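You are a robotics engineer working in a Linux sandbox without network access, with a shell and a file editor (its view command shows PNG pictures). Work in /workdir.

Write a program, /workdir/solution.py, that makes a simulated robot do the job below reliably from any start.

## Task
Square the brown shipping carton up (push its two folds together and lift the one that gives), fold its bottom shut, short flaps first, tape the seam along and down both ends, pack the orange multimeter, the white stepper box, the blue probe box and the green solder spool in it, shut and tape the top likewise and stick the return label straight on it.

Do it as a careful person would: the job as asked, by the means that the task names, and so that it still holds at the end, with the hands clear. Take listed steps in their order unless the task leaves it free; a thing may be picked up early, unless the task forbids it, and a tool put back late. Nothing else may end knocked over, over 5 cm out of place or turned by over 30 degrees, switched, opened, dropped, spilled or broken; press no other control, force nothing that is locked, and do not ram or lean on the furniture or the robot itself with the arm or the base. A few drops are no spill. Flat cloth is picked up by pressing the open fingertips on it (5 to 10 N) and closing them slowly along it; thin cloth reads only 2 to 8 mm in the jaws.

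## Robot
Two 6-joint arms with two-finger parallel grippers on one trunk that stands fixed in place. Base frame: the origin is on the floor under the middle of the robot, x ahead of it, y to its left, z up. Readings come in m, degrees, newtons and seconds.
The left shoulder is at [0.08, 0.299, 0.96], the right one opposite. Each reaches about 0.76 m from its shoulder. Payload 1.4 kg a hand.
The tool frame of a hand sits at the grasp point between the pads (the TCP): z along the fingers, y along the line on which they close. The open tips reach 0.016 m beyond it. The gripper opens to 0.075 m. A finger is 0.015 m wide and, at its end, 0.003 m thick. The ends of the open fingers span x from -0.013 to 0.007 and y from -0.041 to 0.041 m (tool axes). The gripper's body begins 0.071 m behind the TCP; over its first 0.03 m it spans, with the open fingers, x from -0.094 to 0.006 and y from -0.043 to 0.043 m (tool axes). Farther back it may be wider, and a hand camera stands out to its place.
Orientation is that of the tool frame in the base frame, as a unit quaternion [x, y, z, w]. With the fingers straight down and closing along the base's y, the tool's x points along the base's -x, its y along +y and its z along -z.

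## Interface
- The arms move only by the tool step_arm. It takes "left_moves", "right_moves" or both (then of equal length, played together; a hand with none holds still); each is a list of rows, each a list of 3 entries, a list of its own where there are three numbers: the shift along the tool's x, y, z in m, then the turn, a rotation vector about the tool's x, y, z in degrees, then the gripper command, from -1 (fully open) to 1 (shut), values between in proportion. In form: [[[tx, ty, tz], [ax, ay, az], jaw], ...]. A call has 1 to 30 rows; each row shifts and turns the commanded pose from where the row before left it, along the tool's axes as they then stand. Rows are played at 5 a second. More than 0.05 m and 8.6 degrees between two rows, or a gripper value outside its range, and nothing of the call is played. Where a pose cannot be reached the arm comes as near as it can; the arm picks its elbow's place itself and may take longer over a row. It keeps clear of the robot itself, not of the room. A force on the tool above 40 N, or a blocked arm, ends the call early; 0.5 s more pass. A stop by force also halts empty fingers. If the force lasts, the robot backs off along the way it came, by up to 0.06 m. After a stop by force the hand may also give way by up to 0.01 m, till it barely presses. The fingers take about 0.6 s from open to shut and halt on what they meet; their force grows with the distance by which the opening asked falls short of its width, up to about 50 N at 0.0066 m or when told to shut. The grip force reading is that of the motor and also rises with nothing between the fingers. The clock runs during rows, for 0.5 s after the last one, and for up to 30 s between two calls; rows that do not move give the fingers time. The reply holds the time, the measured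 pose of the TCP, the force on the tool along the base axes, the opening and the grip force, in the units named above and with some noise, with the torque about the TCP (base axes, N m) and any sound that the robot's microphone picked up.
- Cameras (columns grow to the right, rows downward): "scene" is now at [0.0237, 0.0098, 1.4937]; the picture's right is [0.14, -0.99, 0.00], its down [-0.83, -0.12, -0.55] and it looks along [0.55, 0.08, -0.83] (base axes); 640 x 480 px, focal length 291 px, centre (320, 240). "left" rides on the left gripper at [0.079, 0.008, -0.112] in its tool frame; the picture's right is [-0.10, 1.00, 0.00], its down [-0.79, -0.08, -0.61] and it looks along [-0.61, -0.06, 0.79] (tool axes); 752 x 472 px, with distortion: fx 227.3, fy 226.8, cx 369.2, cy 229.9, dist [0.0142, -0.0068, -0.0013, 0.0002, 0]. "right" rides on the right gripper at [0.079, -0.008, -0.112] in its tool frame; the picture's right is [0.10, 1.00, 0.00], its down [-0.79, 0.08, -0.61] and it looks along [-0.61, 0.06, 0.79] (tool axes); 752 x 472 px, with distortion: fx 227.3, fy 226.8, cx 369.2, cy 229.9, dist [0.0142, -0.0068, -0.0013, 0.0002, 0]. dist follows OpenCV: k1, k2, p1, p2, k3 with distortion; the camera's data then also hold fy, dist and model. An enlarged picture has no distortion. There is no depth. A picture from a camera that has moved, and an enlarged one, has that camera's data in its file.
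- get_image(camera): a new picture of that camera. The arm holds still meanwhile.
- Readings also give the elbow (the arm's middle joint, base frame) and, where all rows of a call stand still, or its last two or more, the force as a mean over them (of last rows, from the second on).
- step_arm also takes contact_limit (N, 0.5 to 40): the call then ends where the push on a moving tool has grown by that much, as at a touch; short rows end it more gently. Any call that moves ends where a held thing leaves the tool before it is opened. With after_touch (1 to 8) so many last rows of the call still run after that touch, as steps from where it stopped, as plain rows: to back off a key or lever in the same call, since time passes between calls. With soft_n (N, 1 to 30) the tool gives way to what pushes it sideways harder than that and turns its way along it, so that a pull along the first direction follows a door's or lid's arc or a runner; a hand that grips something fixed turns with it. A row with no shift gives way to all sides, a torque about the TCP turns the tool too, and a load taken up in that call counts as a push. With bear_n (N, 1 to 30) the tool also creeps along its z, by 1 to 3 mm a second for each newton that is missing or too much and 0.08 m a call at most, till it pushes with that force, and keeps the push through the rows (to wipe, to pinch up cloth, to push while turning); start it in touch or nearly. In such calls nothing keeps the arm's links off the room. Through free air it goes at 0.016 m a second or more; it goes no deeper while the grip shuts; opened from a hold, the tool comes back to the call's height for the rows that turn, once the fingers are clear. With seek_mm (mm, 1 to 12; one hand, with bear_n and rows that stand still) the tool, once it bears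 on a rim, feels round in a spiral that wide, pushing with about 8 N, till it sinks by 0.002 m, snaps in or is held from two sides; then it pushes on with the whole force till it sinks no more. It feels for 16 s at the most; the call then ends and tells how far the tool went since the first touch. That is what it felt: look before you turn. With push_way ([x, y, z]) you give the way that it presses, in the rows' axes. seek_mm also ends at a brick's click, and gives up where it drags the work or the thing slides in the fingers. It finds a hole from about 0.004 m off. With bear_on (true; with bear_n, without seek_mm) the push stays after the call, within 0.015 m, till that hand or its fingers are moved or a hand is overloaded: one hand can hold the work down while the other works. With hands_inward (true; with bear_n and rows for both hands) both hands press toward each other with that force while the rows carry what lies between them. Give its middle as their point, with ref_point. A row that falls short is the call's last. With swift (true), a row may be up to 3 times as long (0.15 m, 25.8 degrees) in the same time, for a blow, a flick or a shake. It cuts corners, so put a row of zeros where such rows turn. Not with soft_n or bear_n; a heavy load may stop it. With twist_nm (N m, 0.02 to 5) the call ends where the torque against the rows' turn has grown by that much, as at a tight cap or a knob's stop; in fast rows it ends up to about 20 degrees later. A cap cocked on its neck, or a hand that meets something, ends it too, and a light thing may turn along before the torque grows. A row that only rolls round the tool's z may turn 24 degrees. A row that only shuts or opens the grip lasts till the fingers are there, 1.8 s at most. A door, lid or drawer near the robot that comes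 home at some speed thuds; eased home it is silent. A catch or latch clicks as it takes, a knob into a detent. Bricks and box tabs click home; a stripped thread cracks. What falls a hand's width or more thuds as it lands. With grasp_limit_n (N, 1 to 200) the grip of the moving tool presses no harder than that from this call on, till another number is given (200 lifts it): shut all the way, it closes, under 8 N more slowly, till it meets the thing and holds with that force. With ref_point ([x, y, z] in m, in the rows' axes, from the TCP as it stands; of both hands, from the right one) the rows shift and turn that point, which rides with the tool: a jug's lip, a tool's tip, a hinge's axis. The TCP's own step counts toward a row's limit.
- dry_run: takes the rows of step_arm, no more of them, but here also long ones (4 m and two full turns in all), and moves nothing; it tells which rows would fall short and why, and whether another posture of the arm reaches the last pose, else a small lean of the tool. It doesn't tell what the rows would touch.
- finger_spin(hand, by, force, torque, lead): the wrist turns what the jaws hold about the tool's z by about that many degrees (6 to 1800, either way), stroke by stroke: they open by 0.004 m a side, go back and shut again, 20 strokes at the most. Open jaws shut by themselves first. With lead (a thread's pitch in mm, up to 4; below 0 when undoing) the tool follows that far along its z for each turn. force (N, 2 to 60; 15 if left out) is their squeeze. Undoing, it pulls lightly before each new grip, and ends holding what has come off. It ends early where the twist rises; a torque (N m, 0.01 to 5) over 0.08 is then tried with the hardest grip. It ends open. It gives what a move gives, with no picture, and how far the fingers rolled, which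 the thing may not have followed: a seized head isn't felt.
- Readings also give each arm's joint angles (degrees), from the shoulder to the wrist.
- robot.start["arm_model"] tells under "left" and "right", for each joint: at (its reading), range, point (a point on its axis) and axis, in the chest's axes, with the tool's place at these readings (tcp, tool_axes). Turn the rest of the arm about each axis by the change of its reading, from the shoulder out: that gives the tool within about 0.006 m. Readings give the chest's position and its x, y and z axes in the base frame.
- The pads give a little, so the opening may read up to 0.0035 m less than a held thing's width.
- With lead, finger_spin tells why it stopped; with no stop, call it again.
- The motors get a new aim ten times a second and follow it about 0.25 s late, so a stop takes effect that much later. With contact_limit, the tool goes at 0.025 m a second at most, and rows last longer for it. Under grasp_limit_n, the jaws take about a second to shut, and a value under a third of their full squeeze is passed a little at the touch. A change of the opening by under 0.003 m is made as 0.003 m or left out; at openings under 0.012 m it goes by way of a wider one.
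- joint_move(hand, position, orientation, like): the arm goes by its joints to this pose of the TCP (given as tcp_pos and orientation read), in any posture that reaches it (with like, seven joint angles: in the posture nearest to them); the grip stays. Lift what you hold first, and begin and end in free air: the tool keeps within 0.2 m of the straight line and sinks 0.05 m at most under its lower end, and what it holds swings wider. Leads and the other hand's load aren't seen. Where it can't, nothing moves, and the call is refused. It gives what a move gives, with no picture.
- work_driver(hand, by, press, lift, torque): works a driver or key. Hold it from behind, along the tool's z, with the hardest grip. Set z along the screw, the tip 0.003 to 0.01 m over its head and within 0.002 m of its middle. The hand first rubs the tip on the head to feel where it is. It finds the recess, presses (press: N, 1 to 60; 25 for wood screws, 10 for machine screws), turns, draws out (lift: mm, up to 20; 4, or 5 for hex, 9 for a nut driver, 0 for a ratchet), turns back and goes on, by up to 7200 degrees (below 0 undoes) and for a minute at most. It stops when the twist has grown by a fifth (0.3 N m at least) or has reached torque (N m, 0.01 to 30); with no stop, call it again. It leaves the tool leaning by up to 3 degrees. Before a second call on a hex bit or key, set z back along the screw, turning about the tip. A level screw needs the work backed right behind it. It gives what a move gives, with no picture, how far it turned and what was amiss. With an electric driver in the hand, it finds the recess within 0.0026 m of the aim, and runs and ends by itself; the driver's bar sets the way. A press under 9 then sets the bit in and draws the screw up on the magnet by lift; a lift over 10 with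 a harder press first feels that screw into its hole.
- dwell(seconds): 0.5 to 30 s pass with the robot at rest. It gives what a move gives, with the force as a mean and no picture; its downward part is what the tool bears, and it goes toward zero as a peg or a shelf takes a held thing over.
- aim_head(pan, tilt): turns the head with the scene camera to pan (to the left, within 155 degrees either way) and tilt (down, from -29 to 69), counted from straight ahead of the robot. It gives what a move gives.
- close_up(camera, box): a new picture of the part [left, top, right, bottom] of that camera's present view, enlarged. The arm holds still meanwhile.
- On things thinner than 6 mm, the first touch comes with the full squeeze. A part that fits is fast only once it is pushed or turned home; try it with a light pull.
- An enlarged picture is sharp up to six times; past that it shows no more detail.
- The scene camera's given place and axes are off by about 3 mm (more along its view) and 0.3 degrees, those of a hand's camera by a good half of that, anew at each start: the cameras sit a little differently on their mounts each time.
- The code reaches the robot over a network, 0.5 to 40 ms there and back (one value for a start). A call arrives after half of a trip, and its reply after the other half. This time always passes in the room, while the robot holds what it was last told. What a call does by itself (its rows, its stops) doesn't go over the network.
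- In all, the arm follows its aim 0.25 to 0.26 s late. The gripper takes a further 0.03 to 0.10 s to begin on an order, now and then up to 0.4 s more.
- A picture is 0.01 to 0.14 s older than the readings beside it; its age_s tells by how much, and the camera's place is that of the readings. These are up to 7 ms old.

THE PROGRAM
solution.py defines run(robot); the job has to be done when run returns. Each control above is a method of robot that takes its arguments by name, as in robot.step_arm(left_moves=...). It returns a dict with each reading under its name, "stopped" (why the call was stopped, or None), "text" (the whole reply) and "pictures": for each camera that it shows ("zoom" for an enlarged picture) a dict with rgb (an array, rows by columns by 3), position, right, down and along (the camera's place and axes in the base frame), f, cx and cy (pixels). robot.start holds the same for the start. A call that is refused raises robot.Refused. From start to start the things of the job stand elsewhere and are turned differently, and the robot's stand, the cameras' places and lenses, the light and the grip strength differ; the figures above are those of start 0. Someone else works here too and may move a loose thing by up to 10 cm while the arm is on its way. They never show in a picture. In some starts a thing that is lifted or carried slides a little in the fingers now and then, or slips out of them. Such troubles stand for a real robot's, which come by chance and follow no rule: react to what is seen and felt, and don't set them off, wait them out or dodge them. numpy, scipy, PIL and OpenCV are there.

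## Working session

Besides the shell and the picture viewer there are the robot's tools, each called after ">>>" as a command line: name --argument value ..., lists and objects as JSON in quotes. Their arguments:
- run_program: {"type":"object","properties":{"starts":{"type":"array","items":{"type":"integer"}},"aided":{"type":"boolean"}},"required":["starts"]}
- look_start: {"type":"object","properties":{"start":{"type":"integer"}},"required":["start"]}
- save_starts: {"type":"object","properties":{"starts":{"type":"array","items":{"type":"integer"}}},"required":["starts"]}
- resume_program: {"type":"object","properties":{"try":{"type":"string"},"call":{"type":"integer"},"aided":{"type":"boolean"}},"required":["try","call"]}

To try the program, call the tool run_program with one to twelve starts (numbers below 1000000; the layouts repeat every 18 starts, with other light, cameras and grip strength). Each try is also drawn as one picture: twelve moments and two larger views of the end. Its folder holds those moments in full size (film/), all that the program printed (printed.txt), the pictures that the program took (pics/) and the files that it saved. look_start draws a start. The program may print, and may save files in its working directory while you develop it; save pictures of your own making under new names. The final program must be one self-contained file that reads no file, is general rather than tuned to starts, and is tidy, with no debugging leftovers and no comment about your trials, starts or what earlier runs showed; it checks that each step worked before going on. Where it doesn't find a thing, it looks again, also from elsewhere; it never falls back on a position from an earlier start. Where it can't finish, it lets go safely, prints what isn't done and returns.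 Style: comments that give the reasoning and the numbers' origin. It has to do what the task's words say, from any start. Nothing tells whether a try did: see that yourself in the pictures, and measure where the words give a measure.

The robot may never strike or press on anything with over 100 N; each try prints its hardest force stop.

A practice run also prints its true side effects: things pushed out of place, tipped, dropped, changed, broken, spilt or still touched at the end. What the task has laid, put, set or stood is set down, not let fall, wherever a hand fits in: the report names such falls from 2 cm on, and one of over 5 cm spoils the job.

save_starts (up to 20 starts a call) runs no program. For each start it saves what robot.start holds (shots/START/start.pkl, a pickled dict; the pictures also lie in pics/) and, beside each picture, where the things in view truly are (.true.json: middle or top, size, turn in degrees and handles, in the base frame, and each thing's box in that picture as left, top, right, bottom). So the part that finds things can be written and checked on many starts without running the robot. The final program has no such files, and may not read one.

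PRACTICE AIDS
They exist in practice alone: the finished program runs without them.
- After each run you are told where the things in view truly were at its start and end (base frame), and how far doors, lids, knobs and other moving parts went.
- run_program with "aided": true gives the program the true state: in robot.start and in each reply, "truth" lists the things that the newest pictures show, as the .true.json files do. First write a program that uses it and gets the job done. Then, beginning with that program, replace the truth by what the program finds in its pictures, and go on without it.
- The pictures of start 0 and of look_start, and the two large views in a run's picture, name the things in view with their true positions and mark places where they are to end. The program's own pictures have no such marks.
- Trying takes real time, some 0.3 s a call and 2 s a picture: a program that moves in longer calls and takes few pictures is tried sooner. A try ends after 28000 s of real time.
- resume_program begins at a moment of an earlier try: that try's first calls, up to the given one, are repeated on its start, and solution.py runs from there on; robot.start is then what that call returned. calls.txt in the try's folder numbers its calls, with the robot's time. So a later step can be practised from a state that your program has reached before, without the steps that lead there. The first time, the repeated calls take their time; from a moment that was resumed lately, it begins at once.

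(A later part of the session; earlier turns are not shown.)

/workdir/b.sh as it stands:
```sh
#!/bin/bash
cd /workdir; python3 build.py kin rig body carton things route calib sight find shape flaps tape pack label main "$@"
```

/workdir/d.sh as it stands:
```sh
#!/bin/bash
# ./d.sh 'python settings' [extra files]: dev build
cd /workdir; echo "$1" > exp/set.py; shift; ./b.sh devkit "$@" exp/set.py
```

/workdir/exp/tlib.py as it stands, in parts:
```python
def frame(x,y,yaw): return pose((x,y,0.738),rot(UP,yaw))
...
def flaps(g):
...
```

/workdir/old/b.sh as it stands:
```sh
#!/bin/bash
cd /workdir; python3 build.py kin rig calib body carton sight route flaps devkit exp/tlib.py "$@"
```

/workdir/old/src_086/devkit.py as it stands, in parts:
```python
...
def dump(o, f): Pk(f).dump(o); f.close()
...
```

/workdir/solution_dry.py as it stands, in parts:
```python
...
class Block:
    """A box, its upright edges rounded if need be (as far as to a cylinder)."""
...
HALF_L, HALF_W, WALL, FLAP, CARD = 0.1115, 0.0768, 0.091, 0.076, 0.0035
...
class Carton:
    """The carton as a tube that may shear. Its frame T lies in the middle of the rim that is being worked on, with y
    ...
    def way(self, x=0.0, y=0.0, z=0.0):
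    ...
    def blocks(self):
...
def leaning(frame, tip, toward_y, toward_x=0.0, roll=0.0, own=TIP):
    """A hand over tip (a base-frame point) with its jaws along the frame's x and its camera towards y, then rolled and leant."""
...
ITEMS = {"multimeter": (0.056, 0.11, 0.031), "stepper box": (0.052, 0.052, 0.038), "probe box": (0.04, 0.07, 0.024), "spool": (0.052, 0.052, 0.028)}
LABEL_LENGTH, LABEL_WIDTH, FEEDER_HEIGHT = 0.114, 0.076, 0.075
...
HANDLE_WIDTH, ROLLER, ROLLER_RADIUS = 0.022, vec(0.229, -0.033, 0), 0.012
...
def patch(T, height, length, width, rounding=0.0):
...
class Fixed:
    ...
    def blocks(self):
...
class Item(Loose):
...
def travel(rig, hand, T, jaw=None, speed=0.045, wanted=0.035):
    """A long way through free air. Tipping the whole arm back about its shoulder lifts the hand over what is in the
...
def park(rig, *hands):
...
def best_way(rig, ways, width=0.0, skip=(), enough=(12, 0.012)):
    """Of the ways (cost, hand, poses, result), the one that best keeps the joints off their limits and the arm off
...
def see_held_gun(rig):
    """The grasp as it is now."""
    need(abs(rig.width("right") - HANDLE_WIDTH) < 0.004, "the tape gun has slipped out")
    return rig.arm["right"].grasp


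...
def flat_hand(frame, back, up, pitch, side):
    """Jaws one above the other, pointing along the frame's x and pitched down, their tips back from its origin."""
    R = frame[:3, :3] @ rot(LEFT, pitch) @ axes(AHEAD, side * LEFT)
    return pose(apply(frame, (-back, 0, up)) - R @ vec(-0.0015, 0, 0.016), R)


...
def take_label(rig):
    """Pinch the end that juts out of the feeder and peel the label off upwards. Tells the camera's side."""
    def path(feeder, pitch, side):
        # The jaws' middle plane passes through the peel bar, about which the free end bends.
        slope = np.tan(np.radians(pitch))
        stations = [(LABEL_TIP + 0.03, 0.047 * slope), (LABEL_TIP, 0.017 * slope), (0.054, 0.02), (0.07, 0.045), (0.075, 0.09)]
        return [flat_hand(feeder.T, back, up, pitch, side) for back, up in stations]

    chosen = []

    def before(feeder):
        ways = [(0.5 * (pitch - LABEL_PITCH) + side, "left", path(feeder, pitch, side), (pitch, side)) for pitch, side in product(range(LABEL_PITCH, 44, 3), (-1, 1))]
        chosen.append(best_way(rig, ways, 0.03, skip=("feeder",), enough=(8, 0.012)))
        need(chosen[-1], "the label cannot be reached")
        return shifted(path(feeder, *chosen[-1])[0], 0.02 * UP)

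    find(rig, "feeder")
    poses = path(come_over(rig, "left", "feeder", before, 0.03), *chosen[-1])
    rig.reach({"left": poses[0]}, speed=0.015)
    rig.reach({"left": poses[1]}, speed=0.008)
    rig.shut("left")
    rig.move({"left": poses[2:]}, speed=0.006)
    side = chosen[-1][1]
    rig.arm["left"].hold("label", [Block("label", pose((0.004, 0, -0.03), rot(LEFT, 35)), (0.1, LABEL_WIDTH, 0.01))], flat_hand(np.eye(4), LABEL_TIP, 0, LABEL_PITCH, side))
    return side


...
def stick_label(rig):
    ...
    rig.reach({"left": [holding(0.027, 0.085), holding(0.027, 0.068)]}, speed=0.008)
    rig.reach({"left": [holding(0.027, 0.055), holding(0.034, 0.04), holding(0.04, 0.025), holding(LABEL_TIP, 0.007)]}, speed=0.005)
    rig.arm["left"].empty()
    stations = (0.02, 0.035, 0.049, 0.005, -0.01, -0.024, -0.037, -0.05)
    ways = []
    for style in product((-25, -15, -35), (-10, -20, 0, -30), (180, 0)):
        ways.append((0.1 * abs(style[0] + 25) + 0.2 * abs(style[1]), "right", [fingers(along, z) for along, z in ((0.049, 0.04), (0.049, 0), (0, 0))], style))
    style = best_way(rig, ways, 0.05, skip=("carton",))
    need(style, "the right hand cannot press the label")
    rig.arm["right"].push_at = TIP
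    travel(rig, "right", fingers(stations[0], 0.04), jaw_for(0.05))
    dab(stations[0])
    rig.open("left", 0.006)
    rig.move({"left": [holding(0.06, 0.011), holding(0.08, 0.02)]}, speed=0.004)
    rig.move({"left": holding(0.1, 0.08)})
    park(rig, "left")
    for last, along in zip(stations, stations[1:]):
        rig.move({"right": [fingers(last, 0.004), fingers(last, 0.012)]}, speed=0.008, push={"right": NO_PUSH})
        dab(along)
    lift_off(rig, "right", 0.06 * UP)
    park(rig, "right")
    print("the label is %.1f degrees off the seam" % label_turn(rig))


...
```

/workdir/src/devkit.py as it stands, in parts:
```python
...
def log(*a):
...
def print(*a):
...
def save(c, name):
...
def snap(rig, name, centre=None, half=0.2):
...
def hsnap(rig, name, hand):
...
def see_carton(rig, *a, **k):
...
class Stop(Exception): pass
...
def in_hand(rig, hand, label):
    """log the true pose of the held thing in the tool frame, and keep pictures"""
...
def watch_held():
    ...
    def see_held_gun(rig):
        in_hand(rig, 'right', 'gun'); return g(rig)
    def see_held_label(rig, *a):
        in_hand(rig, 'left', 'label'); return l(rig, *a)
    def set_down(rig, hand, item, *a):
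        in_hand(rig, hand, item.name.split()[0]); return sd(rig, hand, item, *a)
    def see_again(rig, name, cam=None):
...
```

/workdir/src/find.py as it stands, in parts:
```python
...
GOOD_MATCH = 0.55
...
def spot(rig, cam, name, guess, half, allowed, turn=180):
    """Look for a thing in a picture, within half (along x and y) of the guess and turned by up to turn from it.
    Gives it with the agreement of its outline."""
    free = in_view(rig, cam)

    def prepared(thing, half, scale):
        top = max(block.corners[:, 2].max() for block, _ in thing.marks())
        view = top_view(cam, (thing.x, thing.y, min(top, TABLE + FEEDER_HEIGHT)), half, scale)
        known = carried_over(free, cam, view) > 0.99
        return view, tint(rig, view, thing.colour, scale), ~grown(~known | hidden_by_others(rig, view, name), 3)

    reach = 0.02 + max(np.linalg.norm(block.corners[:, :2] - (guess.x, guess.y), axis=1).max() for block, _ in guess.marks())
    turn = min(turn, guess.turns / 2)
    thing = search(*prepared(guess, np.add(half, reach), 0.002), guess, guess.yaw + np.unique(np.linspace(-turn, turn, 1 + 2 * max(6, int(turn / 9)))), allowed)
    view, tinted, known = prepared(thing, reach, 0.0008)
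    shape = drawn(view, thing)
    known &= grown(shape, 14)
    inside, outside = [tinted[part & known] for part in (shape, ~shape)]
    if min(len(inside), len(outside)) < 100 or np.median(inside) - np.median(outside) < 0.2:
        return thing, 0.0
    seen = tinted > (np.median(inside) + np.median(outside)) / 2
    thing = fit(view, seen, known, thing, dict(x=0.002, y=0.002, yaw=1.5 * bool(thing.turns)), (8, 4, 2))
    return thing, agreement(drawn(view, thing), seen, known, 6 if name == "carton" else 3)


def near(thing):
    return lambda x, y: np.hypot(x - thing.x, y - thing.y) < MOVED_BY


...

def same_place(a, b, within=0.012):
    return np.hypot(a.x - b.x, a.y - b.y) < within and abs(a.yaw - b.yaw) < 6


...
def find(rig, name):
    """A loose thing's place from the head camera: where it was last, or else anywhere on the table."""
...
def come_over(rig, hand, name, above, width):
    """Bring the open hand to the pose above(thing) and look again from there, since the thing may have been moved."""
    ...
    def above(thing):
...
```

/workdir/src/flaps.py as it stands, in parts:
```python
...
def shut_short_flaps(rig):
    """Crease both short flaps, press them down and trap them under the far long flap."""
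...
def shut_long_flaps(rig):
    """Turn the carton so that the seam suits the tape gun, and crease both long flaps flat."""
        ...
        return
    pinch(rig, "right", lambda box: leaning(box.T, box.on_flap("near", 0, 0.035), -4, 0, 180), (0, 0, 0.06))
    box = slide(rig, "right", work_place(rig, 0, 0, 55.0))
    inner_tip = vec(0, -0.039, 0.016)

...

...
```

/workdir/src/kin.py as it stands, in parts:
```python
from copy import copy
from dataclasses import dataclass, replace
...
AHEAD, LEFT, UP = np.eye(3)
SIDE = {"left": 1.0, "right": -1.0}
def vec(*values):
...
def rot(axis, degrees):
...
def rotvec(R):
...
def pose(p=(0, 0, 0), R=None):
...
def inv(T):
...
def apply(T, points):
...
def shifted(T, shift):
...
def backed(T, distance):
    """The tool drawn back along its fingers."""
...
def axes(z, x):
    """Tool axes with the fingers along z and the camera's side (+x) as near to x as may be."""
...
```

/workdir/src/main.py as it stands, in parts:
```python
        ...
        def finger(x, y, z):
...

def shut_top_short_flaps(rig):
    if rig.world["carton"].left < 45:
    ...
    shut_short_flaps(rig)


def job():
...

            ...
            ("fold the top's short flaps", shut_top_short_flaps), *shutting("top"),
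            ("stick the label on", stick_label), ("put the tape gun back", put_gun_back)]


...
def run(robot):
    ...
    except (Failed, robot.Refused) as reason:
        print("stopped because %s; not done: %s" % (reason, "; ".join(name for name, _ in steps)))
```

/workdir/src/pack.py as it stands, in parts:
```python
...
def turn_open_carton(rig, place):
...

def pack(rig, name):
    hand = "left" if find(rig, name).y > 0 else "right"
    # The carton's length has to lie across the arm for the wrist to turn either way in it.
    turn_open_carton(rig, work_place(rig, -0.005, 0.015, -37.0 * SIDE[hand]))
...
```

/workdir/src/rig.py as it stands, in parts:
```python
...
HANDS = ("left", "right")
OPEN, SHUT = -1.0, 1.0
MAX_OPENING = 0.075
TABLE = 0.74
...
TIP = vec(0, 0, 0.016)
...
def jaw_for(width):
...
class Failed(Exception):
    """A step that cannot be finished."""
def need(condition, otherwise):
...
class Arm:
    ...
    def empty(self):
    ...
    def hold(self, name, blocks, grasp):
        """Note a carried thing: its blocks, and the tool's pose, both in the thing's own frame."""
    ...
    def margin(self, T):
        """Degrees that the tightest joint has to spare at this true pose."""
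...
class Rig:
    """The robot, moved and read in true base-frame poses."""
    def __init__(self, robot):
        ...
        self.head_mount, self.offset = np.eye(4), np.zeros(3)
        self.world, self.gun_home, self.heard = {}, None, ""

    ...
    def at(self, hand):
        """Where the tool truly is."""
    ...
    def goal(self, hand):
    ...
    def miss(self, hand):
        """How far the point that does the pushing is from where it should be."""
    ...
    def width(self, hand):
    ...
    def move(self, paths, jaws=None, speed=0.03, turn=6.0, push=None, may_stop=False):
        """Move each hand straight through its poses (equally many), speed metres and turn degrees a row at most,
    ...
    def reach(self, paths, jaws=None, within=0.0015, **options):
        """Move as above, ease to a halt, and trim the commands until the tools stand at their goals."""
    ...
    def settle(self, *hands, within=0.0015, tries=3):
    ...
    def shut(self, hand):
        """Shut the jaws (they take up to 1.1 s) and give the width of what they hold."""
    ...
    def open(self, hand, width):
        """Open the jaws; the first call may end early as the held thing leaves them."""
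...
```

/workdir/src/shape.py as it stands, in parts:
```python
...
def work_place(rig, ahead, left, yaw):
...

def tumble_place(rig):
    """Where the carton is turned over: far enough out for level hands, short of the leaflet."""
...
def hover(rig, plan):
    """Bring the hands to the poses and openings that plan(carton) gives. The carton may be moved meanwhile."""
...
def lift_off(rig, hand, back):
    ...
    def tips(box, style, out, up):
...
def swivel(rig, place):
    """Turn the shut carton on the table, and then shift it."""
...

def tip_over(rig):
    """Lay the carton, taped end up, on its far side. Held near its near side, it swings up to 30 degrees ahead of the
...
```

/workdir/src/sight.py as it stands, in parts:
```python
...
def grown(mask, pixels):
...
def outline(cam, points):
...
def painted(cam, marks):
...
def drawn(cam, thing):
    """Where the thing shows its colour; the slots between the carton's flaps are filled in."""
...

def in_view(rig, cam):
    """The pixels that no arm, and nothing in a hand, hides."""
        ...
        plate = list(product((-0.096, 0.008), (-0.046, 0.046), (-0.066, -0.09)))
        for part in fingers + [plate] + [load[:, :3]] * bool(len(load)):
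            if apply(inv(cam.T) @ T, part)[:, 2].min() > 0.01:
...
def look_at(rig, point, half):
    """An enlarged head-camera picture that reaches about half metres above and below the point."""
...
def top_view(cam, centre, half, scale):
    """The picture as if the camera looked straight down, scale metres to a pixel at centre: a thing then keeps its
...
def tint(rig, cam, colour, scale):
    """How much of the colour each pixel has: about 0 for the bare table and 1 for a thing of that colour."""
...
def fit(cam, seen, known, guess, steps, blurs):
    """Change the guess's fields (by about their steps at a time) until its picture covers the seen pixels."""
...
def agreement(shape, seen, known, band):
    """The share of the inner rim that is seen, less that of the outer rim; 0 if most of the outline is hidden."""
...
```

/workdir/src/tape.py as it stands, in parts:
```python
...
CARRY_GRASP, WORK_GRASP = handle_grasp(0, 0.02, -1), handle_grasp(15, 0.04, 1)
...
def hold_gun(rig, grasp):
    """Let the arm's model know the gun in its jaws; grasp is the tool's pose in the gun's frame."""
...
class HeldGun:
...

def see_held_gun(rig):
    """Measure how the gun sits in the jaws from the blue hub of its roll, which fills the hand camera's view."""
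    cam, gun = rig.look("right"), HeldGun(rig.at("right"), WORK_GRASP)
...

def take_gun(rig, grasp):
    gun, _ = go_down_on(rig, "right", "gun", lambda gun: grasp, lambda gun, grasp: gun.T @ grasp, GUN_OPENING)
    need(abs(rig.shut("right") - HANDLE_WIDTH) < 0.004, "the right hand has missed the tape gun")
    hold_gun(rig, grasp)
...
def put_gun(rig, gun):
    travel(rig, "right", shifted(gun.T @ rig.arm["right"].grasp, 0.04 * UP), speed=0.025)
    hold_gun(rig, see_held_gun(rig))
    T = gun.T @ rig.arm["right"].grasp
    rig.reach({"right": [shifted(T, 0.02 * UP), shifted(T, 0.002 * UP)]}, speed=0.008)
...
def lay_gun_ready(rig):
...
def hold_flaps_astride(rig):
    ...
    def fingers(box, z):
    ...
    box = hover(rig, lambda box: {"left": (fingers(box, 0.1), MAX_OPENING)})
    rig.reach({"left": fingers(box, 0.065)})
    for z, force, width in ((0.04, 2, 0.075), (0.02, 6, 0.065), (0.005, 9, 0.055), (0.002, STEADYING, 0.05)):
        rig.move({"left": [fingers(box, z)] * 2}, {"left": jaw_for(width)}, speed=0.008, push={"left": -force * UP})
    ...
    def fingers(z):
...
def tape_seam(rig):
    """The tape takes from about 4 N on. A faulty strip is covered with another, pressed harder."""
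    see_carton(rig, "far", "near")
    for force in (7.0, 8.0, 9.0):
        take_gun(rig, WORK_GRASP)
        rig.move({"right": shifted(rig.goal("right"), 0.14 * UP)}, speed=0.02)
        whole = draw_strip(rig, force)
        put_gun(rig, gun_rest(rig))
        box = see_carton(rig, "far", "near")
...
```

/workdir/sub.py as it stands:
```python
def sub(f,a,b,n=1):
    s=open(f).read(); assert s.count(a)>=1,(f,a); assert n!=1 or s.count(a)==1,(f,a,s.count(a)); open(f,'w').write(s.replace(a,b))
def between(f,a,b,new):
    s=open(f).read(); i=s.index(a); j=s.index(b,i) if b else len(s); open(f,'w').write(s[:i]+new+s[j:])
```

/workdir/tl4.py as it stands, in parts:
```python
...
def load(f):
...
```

View /workdir/pics/m.png

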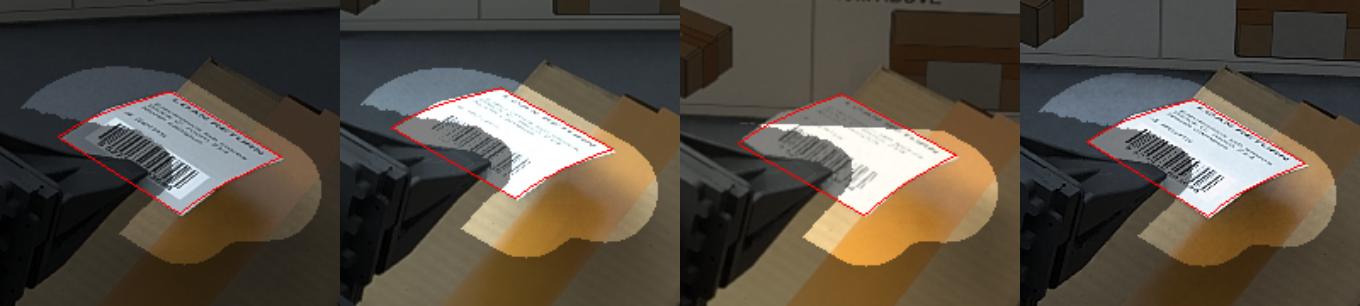

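```bash
cd /workdir && cat > src/label.py <<'E'
from pack import *

# The fingertips take 13 mm of the label's free end; on the carton its middle lies this far to the far side of the seam.
LABEL_TIP, LABEL_OFFSET = 0.044, 0.032
# A level hand is beyond the wrist's range, and its lower finger would lie on the carton.
LABEL_PITCH = 22


def flat_hand(frame, back, up, pitch, side):
    """Jaws one above the other, pointing along the frame's x and pitched down, their tips back from its origin."""
    R = frame[:3, :3] @ rot(LEFT, pitch) @ axes(AHEAD, side * LEFT)
    return pose(apply(frame, (-back, 0, up)) - R @ vec(-0.0015, 0, 0.016), R)


def label_spot(box):
    return box.T @ pose((LABEL_OFFSET, 0, CARD / 2), rot(UP, -90))


@dataclass
class HeldLabel:
    """The label as it hangs from the fingertips: shifted and turned between them, and drooping mostly near them."""
    tips: np.ndarray
    x: float = 0.0
    y: float = 0.0
    yaw: float = 0.0
    droop: float = 15.0
    colour = "white"

    @property
    def askew(self):
        return pose((self.x, self.y, 0), rot(UP, self.yaw))

    def marks(self):
        pinched, step = LABEL_LENGTH / 2 - LABEL_TIP, (LABEL_LENGTH / 2 + LABEL_TIP) / 6
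        T = self.tips @ pose(R=rot(LEFT, LABEL_PITCH)) @ self.askew
        marks = [(patch(T @ pose(-pinched / 2 * AHEAD), 0, pinched, LABEL_WIDTH), 1)]
        for share in -np.diff(np.linspace(1, 0, 7) ** 3):
            T = T @ pose(R=rot(LEFT, share * self.droop)) @ pose(step * AHEAD)
            marks.append((patch(T @ pose(-step / 2 * AHEAD), 0, step, LABEL_WIDTH), 1))
        return marks


class StuckLabel(Feeder):
    height = WALL + CARD


def take_label(rig):
    """Pinch the end that juts out of the feeder and peel the label off upwards."""
    def path(feeder, pitch, side):
        # The jaws' middle plane passes through the peel bar, about which the free end bends.
        slope = np.tan(np.radians(pitch))
        stations = [(LABEL_TIP + 0.03, 0.047 * slope), (LABEL_TIP, 0.017 * slope), (0.054, 0.02), (0.07, 0.045), (0.075, 0.09)]
        return [flat_hand(feeder.T, back, up, pitch, side) for back, up in stations]

    def before(feeder):
        ways = [(0.5 * (pitch - LABEL_PITCH) + side, "left", path(feeder, pitch, side), (pitch, side)) for pitch, side in product(range(LABEL_PITCH, 44, 3), (-1, 1))]
        chosen.append(best_way(rig, ways, 0.03, skip=("feeder",), enough=(8, 0.012)))
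        need(chosen[-1], "the label cannot be reached")
        return shifted(path(feeder, *chosen[-1])[0], 0.02 * UP)

    chosen = []
    find(rig, "feeder")
    poses = path(come_over(rig, "left", "feeder", before, 0.03), *chosen[-1])
    rig.reach({"left": poses[0]}, speed=0.015)
    rig.reach({"left": poses[1]}, speed=0.008)
    rig.shut("left")
    rig.move({"left": poses[2:]}, speed=0.006)
    rig.label_side = chosen[-1][1]
    hanging = Block("label", pose((0.004, 0, -0.03), rot(LEFT, 35)), (0.1, LABEL_WIDTH, 0.01))
    rig.arm["left"].hold("label", [hanging], flat_hand(np.eye(4), LABEL_TIP, 0, LABEL_PITCH, rig.label_side))


def see_held_label(rig):
    """Where the label's middle is from where a true grasp would have it."""
    label = HeldLabel(rig.at("left") @ inv(flat_hand(np.eye(4), 0, 0, LABEL_PITCH, rig.label_side)))
    cam = look_at(rig, label.tips[:3, 3], 0.2)
    known = in_view(rig, cam, loads=False) & ~painted(cam, [(rig.world["leaflet"].blocks()[0], 1)])
    label, agrees = refine(cam, tint(rig, cam, "white", 0.0006), known, label, dict(x=0.001, y=0.001, yaw=1.0, droop=2.0), 30)
    if agrees > 0.8:
        return pose(-LABEL_TIP * AHEAD) @ label.askew @ pose(LABEL_TIP * AHEAD)
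    if see_again(rig, "feeder"):
        rig.arm["left"].empty()
        raise Failed("the label has stayed on the feeder")
    return np.eye(4)


def on_label(label, style, along, z):
    """The right hand with its fingertips on both sides of the label's middle line."""
    lean, side, roll = style
    return leaning(label @ pose(R=rot(UP, 90)), apply(label, (along, 0, z)), lean, side, roll)


def dabbing_style(rig, label, stations):
    ways = [(0.1 * abs(style[0] + 25) + 0.2 * abs(style[1]), "right", [on_label(label, style, along, z) for along in stations for z in (0, 0.04)], style)
            for style in product((-25, -15, -35), (-10, -20, 0, -30), (180, 0))]
    style = best_way(rig, ways, 0.05, skip=("carton",))
    need(style, "the right hand cannot press the label")
    rig.arm["right"].push_at = TIP
    return style


def dab(rig, finger):
    """Press with 6 N at finger(0), coming straight down."""
    rig.move({"right": finger(0.012)}, speed=0.015)
    rig.reach({"right": finger(0.005)}, within=0.003)
    rig.move({"right": [finger(0)] * 4}, speed=0.005, push={"right": -6 * UP})


def lay_label(rig):
    """Lower the label until its drooping end sticks, roll the rest down, hold it and draw the finger out."""
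    def holding(back, up):
        return flat_hand(aim, back, up, LABEL_PITCH, rig.label_side)

    if rig.arm["left"].held != "label":
        bring_back(rig, 0.05)
        take_label(rig)
    see_carton(rig)
    box = hover(rig, lambda box: {"left": (flat_hand(label_spot(box), 0.027, 0.085, LABEL_PITCH, rig.label_side), 0.0)})
    rig.settle("left")
    # The label may sit askew in the jaws: the hand is put off by as much the other way.
    aim = label_spot(box) @ inv(see_held_label(rig))
    style = dabbing_style(rig, label_spot(box), (0.02,))
    # The droop shortens the label by 17 mm, which the hand gives back as it comes down.
    rig.reach({"left": [holding(0.027, 0.085), holding(0.027, 0.068)]}, speed=0.008)
    rig.reach({"left": [holding(0.027, 0.055), holding(0.034, 0.04), holding(0.04, 0.025), holding(LABEL_TIP, 0.007)]}, speed=0.005)
    rig.arm["left"].empty()
    travel(rig, "right", on_label(label_spot(box), style, 0.02, 0.04), jaw_for(0.05))
    dab(rig, partial(on_label, label_spot(box), style, 0.02))
    rig.open("left", 0.006)
    rig.move({"left": [holding(0.06, 0.011), holding(0.08, 0.02)]}, speed=0.004)
    rig.move({"left": holding(0.1, 0.08)})
    park(rig, "left")
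    lift_off(rig, "right", 0.06 * UP)
    park(rig, "right")


def see_stuck_label(rig):
    """The label's frame on the carton, and the degrees by which it is off the seam."""
    box = see_carton(rig)
    guess = StuckLabel(*label_spot(box)[:2, 3], box.yaw - 90)
    label, agrees = spot(rig, look_at(rig, guess.T[:3, 3], 0.15), "carton", guess, 0.03, near(guess), 20)
    need(agrees > GOOD_MATCH, "the label is not to be seen on the carton")
    return label.T, label.yaw - guess.yaw


def press_label(rig):
    label, _ = see_stuck_label(rig)
    stations = (0.049, 0.035, 0.02, 0.005, -0.01, -0.024, -0.037, -0.05)
    style = dabbing_style(rig, label, stations)
    travel(rig, "right", on_label(label, style, stations[0], 0.04), jaw_for(0.05))
    for along in stations:
        dab(rig, partial(on_label, label, style, along))
        lift_off(rig, "right", 0.012 * UP)
    rig.move({"right": shifted(rig.goal("right"), 0.05 * UP)})
    park(rig, "right")
    print("the label is %.1f degrees off the seam" % abs(see_stuck_label(rig)[1]))
E
python3 - <<'E'
from sub import *
sub('src/sight.py','def in_view(rig, cam):','def in_view(rig, cam, loads=True):')
sub('src/sight.py','[load[:, :3]] * bool(len(load))','[load[:, :3]] * bool(loads and len(load))')
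open('src/sight.py','a').write('''

def refine(cam, tinted, known, guess, steps, reach, band=3):
    """Fit a thing that lies within reach pixels of the guess. Gives it with the agreement of its outline."""
    shape = drawn(cam, guess)
    known = known & grown(shape, reach)
    inside, outside = [tinted[part & known] for part in (shape, ~shape)]
    if min(len(inside), len(outside)) < 100 or np.median(inside) - np.median(outside) < 0.2:
        return guess, 0.0
    seen = tinted > (np.median(inside) + np.median(outside)) / 2
    thing = fit(cam, seen, known, guess, steps, (0.6 * reach, 0.3 * reach, 2))
    return thing, agreement(drawn(cam, thing), seen, known, band)
''')
between('src/find.py','    view, tinted, known = prepared(thing, reach, 0.0008)','def near','''    steps = dict(x=0.002, y=0.002, yaw=1.5 * bool(thing.turns))
    return refine(*prepared(thing, reach, 0.0008), thing, steps, 14, 6 if thing.colour == "card" else 3)


''')
sub('src/find.py','''def same_place(a, b, within=0.012):
    return np.hypot(a.x - b.x, a.y - b.y) < within and abs(a.yaw - b.yaw) < 6''','''def same_place(a, b, within=0.012, turn=6):
    return np.hypot(a.x - b.x, a.y - b.y) < within and abs(a.yaw - b.yaw) < turn''')
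sub('src/rig.py','self.world, self.gun_home, self.heard = {}, None, ""','self.world, self.heard = {}, ""\n        self.gun_home = self.carried = self.label_side = None')
sub('src/shape.py','''def tumble_place(rig):''','''def taping_place(rig):
    """The seam points at the right arm's wrist here, so that the gun can follow it with its handle upright."""
    return work_place(rig, 0, 0, 55.0)


def tumble_place(rig):''')
sub('src/flaps.py','work_place(rig, 0, 0, 55.0)','taping_place(rig)')
sub('src/shape.py','''def tip_over(rig):''','''def in_taping_place(rig, within):
    return same_place(rig.world["carton"], Carton(**taping_place(rig)), within, 300 * within)


def bring_back(rig, within):
    """Put a carton that has no upright flap to be held by back in its place, should it have been moved."""
    see_carton(rig, "far", "near")
    if not in_taping_place(rig, within):
        swivel(rig, taping_place(rig))
        need(in_taping_place(rig, within), "the carton is not back in its place")


def tip_over(rig):''')
sub('src/tape.py','''    hold_gun(rig, see_held_gun(rig))
    T = gun.T''','''    need(abs(rig.width("right") - HANDLE_WIDTH) < 0.004, "the tape gun has slipped out")
    T = gun.T''')
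sub('src/tape.py','''    hold_gun(rig, see_held_gun(rig))
    rig.reach''','''    see_held_gun(rig)
    rig.reach''')
sub('src/tape.py','''    rig.reach({"left": fingers(box, 0.065)})
''','''    need(in_taping_place(rig, 0.03), "the carton has been moved")
    rig.reach({"left": fingers(box, 0.065)})
''')
sub('src/tape.py','''    see_carton(rig, "far", "near")
    for force in (7.0, 8.0, 9.0):
        take_gun''','''    for force in (7.0, 8.0, 9.0):
        bring_back(rig, 0.025)
        if rig.arm["right"].margin(find(rig, "gun").T @ WORK_GRASP) < 0:
            lay_gun_ready(rig)
        take_gun''')
sub('src/tape.py','''def take_gun(rig, grasp):
''','''def take_gun(rig, grasp):
    find(rig, "gun")
''')
sub('src/pack.py','''def pack(rig, name):
    hand = "left" if find(rig, name).y > 0 else "right"
''','''def shows_inside(rig, name):
    """Whether a good part of the item's colour shows in the open carton, as a hand's camera sees it from above."""
    item, box = Item(0, 0, 0, name, ITEMS[name]), see_carton(rig)
    hand = "left" if box.yaw < 0 else "right"
    travel(rig, hand, leaning(box.T @ pose(R=rot(UP, 90 - 90 * SIDE[hand])), apply(box.T, (0.02, 0, 0.13)), 0, -SIDE[hand] * 28), OPEN)
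    cam = rig.look(hand)
    park(rig, hand)
    view = top_view(cam, (box.x, box.y, TABLE + 0.035), 0.14, 0.001)
    floor = painted(view, [(patch(box.T, 0.035 - WALL, 2 * HALF_W, 2 * HALF_L), 1)])
    # The least of them, the spool's rim, has some 1000 square millimetres.
    return (floor & (tint(rig, view, item.colour, 0.001) > 0.75)).sum() > 300


def pack(rig, name):
    try:
        hand = "left" if find(rig, name).y > 0 else "right"
    except Failed:
        need(shows_inside(rig, name), "the %s is nowhere to be seen" % name)
        print("the %s has fallen into the carton" % name)
        return
''')
between('src/main.py','def shut_top_short_flaps','def job','''def give_up(rig):
    """Whatever could not be put away is lowered where it is, until it rests, and let go."""
    for hand in HANDS:
        if rig.arm[hand].held in ("gun", *ITEMS):
            with suppress(Failed, rig.robot.Refused):
                while rig.miss(hand)[2] < 0.012 and rig.goal(hand)[2, 3] > TABLE:
                    rig.move({hand: [shifted(rig.goal(hand), -0.01 * UP)] * 2})
                rig.open(hand, MAX_OPENING)
                rig.move({hand: backed(rig.goal(hand), 0.08)})


def shut_top_short_flaps(rig):
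    if rig.world["carton"].left < 45:
        turn_open_carton(rig, work_place(rig, -0.015, 0.03, 0.0))
    shut_short_flaps(rig)


''')
sub('src/main.py','("stick the label on", stick_label),','("lay the label on", lay_label), ("press it down", press_label),')
sub('src/main.py','''        print("stopped because %s; not done: %s" % (reason, "; ".join(name for name, _ in steps)))''','''        give_up(rig)
        print("stopped because %s; not done: %s" % (reason, "; ".join(name for name, _ in steps)))''')
sub('src/kin.py','from copy import copy','from contextlib import suppress\nfrom copy import copy')
sub('src/devkit.py','''        in_hand(rig, 'right', 'gun'); return g(rig)''','''        try: g(rig)
        finally: log('   gun', rig.robot.n, (1000 * (apply(inv(rig.arm['right'].grasp), ROLLER) - apply(inv(WORK_GRASP), ROLLER))).round(0))''')
sub('src/devkit.py','''        in_hand(rig, 'left', 'label'); return l(rig, *a)''','''        T = l(rig, *a); log('   label', rig.robot.n, (1000 * T[:2, 3]).round(0), rotvec(T[:3, :3])[2].round(1)); return T''')
sub('src/devkit.py','''        in_hand(rig, hand, item.name.split()[0]); return sd(rig, hand, item, *a)''','''        hsnap(rig, 'heldhand_' + item.name.split()[0], hand); return sd(rig, hand, item, *a)''')
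E
cat > exp/one.py <<'E'
def after(rig,i):
    pass
_pack=pack
def job():
    def t(rig):
        for name in ITEMS:
            plain=Rig.look
            def look(self,n,box=None):
                c=plain(self,n,box)
                if n!='scene': save(c,f'{self.robot.n:04d}_inside'); pickle.dump(dict(box=self.world['carton'].__dict__,grey=self.grey),open(f's_{self.robot.n:04d}_inside.pkl','wb'))
                return c
            Rig.look=look; log(name,shows_inside(rig,name)); Rig.look=plain; return
    def u(rig): turn_open_carton(rig, work_place(rig, -0.005, 0.015, -37.0)); t(rig)
    return [None]*13+[('look',t),('look',u)]
E
./d.sh 'FROM, UNTIL, TRIES, VERBOSE = ("116_start28","13"), 17, 1, False' exp/one.py; grep "== 13" runs/116_start28/log.txt
```

```text
== 13 fold the top's short flaps [call 683 t 1231]
```

>>> resume_program --try "116_start28" --call 683 --aided true

```text
start 28: the program ran to its end; ended at 1312 s after 39 calls; force stops 1, the hardest at 40 N; side effects: none; picture: runs/119_start28/film.png
truly, at the start (base frame, m): orange multimeter middle [0.525, 0.256, 0.755], turned -66.0 degrees; brown shipping carton inside top [0.476, 0.056, 0.818], turned -89.0 degrees; white stepper box middle [0.449, 0.359, 0.759], turned -94.0 degrees; blue probe box middle [0.55, 0.421, 0.752], turned -175.0 degrees; green solder spool middle [0.468, -0.459, 0.754], turned -151.0 degrees; return label middle [0.671, 0.334, 0.815], turned -60.0 degrees; brown shipping carton back bottom flap middle [0.435, -0.095, 0.751], turned to 0.0 degrees (shut 90.0, open 0.0); brown shipping carton front bottom flap middle [0.431, 0.055, 0.742], turned to 0.0 degrees (shut 90.0, open 0.0); brown shipping carton right bottom flap middle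 [0.44, -0.13, 0.744], turned to -0.0 degrees (shut 90.0, open 0.0); brown shipping carton left bottom flap middle [0.434, 0.09, 0.748], turned to 0.0 degrees (shut 90.0, open 0.0); brown shipping carton back wall middle [0.519, -0.093, 0.751], turned to 178.0 degrees (shut 90.0, open 0.0); brown shipping carton left wall middle [0.514, 0.092, 0.748], turned to 2.0 degrees (shut 90.0, open 0.0); brown shipping carton back top flap middle [0.603, -0.091, 0.751], turned to 0.0 degrees (shut 90.0, open 0.0); brown shipping carton front top flap middle [0.599, 0.059, 0.742], turned to 0.0 degrees (shut 90.0, open 0.0); brown shipping carton left top flap middle [0.594, 0.094, 0.748], turned to 0.0 degrees (shut 90.0, open 0.0); white sleeve middle [0.449, 0.536, 0.762], turned 90.0 degrees
truly, at the end (base frame, m): brown shipping carton middle [0.545, -0.064, 0.787], turned -127.0 degrees; orange multimeter middle [0.535, -0.016, 0.762], turned 143.0 degrees; brown shipping carton inside top [0.483, -0.018, 0.748], turned -127.0 degrees; white stepper box middle [0.487, 0.022, 0.766], turned -127.0 degrees; blue probe box middle [0.482, -0.093, 0.759], turned 143.0 degrees; green solder spool middle [0.439, -0.045, 0.761], turned -127.0 degrees; return label middle [0.671, 0.334, 0.815], turned -60.0 degrees; white sleeve middle [0.449, 0.562, 0.762], turned 90.0 degrees; white sleeve middle [0.449, 0.536, 0.762], turned 90.0 degrees; white sleeve middle [0.449, 0.588, 0.762], turned 90.0 degrees; white sleeve middle [0.449, 0.614, 0.762], turned 90.0 degrees; red thumb nut middle [0.408, 0.684, 0.746], turned -90.0 degrees; digit tube middle [0.507, -0.569, 0.778], turned -82.0 degrees; ball castor middle [0.494, 0.575, 0.765], turned -90.0 degrees; digit tube middle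 [0.507, -0.615, 0.778], turned -104.0 degrees; digit tube middle [0.507, -0.661, 0.778], turned -65.0 degrees
truly, parts that move: brown shipping carton back bottom flap turns from 90 (shut) to 0 (open) degrees: 0 at the start, -11.8 to 90.3 on the way, 89.9 at the end; brown shipping carton front bottom flap turns from 90 (shut) to 0 (open) degrees: 0 at the start, -15.1 to 90.3 on the way, 89.9 at the end; brown shipping carton right bottom flap turns from 90 (shut) to 0 (open) degrees: -0 at the start, -0 to 130.2 on the way, 89.7 at the end; brown shipping carton left bottom flap turns from 90 (shut) to 0 (open) degrees: 0 at the start, 0 to 129.6 on the way, 89.7 at the end; brown shipping carton back wall turns from 90 (shut) to 0 (open) degrees: 178 at the start, 45 to 178 on the way, 92.6 at the end; brown shipping carton left wall turns from 90 (shut) to 0 (open) degrees: 2 at the start, 2 to 135 on the way, 87.4 at the end; brown shipping carton back top flap turns from 90 (shut) to 0 (open) degrees: 0 at the start, -2.8 to 3.9 on the way, -1.4 at the end; brown shipping carton front top flap turns from 90 (shut) to 0 (open) degrees: 0 at the start, -8.9 to 3.4 on the way, -0 at the end
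```

```bash
cd /workdir && ./ll.sh 1; cat > tl6.py <<'E'
from tl4 import *
ims=[]
for f in sorted(glob.glob('runs/119_*/s_*inside.png')):
    d=pickle.load(open(f[:-4]+'.pkl','rb')); cam=load(f); box=Carton(**d['box']); r=R(); r.grey=d['grey']
    view = top_view(cam, (box.x, box.y, TABLE + 0.035), 0.14, 0.001)
    floor = painted(view, [(patch(box.T, 0.035 - WALL, 2 * HALF_W, 2 * HALF_L), 1)])
    im=np.uint8(view.rgb[...,::-1]); o=im//3
    for c,col in dict(orange=(0,128,255),white=(255,255,255),blue=(255,0,0),green=(0,255,0)).items():
        m=floor&(tint(r,view,c,0.001)>0.75); o[m]=col; print(c,m.sum(),end=' ')
    ims+=[im,o]
cv2.imwrite('pics/m.png',np.hstack(ims))
E
python3 tl6.py
```

```text
## /workdir/runs/119_start28
=13@683
multimeter True
=14@692
multimeter True
=end@722 t 1312Traceback (most recent call last):
  File "/workdir/tl6.py", line 9, in <module>
    m=floor&(tint(r,view,c,0.001)>0.75); o[m]=col; print(c,m.sum(),end=' ')
                                                   ~~~~~^^^^^^^^^^^^^^^^^^^
TypeError: print() got an unexpected keyword argument 'end'
```

```bash
cd /workdir && sed -i "s/print(c,m.sum(),end=' ')/print(c,m.sum())/" tl6.py && python3 tl6.py | tr '\n' ' '
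```

```text
orange 2413 white 1126 blue 0 green 1107 orange 1688 white 2428 blue 323 green 1300 
```

View /workdir/pics/m.png

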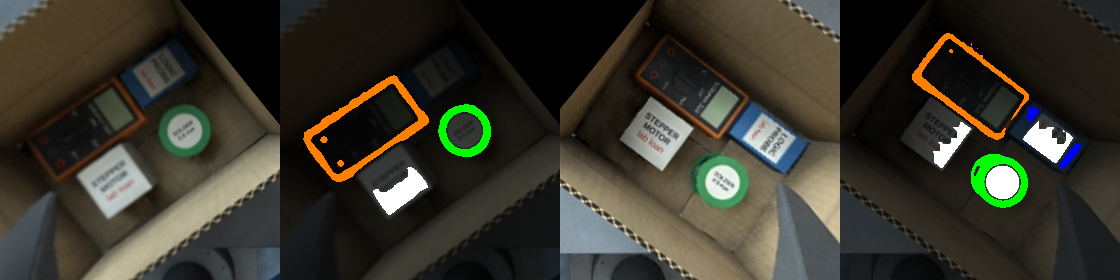

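```bash
cd /workdir && python3 - <<'E'
from sub import *
sub('src/pack.py','''    floor = painted(view, [(patch(box.T, 0.035 - WALL, 2 * HALF_W, 2 * HALF_L), 1)])
''','''    tinted = tint(rig, view, item.colour, 0.001)[painted(view, [(patch(box.T, 0.035 - WALL, 2 * HALF_W, 2 * HALF_L), 1)])]
''')
sub('src/pack.py','(floor & (tint(rig, view, item.colour, 0.001) > 0.75)).sum() > 300','np.sum(tinted > max(0, np.median(tinted)) + 0.35) > 400')
E
cat > exp/one.py <<'E'
_tape=tape_seam
def tape_seam(rig):
    if not hasattr(rig,'tested'):
        rig.tested=1; see_carton(rig,'far','near'); swivel(rig, work_place(rig,0.02,0.075,62.)); snap(rig,'displaced',half=0.3)
    _tape(rig)
E
./d.sh 'FROM, UNTIL, TRIES, VERBOSE = ("116_start29","15"), 18, 2, False; watch_held()' exp/one.py
```

```text
(no output)
```

>>> resume_program --try "116_start29" --call 798 --aided true

```text
start 29: the program ran to its end; ended at 1962 s after 260 calls; force stops 1, the hardest at 40 N; side effects: none; picture: runs/120_start29/film.png
truly, at the start (base frame, m): brown shipping carton middle [0.391, 0.03, 0.742], turned -87.0 degrees; orange multimeter middle [0.405, 0.261, 0.755], turned 5.0 degrees; brown shipping carton inside top [0.351, 0.027, 0.818], turned -87.0 degrees; white stepper box middle [0.314, 0.353, 0.759], turned 26.0 degrees; blue probe box middle [0.488, 0.386, 0.752], turned -7.0 degrees; green solder spool middle [0.527, -0.418, 0.754], turned -54.0 degrees; return label middle [0.568, 0.333, 0.815], turned -92.0 degrees; white sleeve middle [0.349, 0.588, 0.762], turned 90.0 degrees; white sleeve middle [0.349, 0.562, 0.762], turned 90.0 degrees; white sleeve middle [0.349, 0.614, 0.762], turned 90.0 degrees; white sleeve middle [0.349, 0.536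, 0.762], turned 90.0 degrees; brown shipping carton back bottom flap middle [0.316, -0.125, 0.751], turned to 0.0 degrees (shut 90.0, open 0.0); ball castor middle [0.394, 0.575, 0.765], turned -90.0 degrees; brown shipping carton front bottom flap middle [0.307, 0.025, 0.742], turned to 0.0 degrees (shut 90.0, open 0.0); red thumb nut middle [0.308, 0.684, 0.746], turned -90.0 degrees; brown shipping carton left bottom flap middle [0.309, 0.06, 0.748], turned to 0.0 degrees (shut 90.0, open 0.0)
truly, at the end (base frame, m): brown shipping carton middle [0.492, 0.038, 0.787], turned -37.0 degrees; orange multimeter middle [0.44, 0.029, 0.762], turned 53.0 degrees; brown shipping carton inside top [0.445, -0.023, 0.748], turned -37.0 degrees; white stepper box middle [0.407, -0.015, 0.766], turned 53.0 degrees; blue probe box middle [0.521, -0.03, 0.759], turned -130.0 degrees; return label middle [0.469, 0.003, 0.835], turned -127.0 degrees; white sleeve middle [0.349, 0.562, 0.762], turned 90.0 degrees; white sleeve middle [0.349, 0.536, 0.762], turned 90.0 degrees; white sleeve middle [0.349, 0.588, 0.762], turned 90.0 degrees; digit tube middle [0.407, -0.569, 0.778], turned -82.0 degrees; white sleeve middle [0.349, 0.614, 0.762], turned 90.0 degrees; digit tube middle [0.407, -0.615, 0.778], turned -104.0 degrees; ball castor middle [0.394, 0.575, 0.765], turned -90.0 degrees; digit tube middle [0.407, -0.661, 0.778], turned -65.0 degrees; red thumb nut middle [0.308, 0.684, 0.746], turned -90.0 degrees; digit tube middle [0.459, -0.569, 0.778], turned -95.0 degrees
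truly, parts that move: brown shipping carton back bottom flap turns from 90 (shut) to 0 (open) degrees: 0 at the start, -11.3 to 90.3 on the way, 90 at the end; brown shipping carton front bottom flap turns from 90 (shut) to 0 (open) degrees: 0 at the start, -7.6 to 90.3 on the way, 90 at the end; brown shipping carton left bottom flap turns from 90 (shut) to 0 (open) degrees: 0 at the start, 0 to 128.6 on the way, 89.7 at the end; brown shipping carton back wall turns from 90 (shut) to 0 (open) degrees: 178 at the start, 45 to 178 on the way, 92.4 at the end; brown shipping carton left wall turns from 90 (shut) to 0 (open) degrees: 2 at the start, 2 to 135 on the way, 87.6 at the end; brown shipping carton back top flap turns from 90 (shut) to 0 (open) degrees: 0 at the start, -1.5 to 90.3 on the way, 90.1 at the end; brown shipping carton front top flap turns from 90 (shut) to 0 (open) degrees: 0 at the start, -8.9 to 90.3 on the way, 90.1 at the end; brown shipping carton left top flap turns from 90 (shut) to 0 (open) degrees: 0 at the start, 0 to 115.3 on the way, 89.8 at the end
the label is 0.5 degrees off the seam
```

```bash
cd /workdir && ./ll.sh 1
```

```text
## /workdir/runs/120_start29
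=15@798
 gun 871 [-0 0 3]
 snap@draw_strip:1904/roll:1870
=16@912
 label 938 [2 3] 0.3
=17@960
 >> the label is 0.5 degrees off the seam
=end@1058 t 1962
```

```bash
cd /workdir && ./d.sh 'FROM, UNTIL, TRIES, VERBOSE = None, 18, 3, False; watch_held()'
```

```text
(no output)
```

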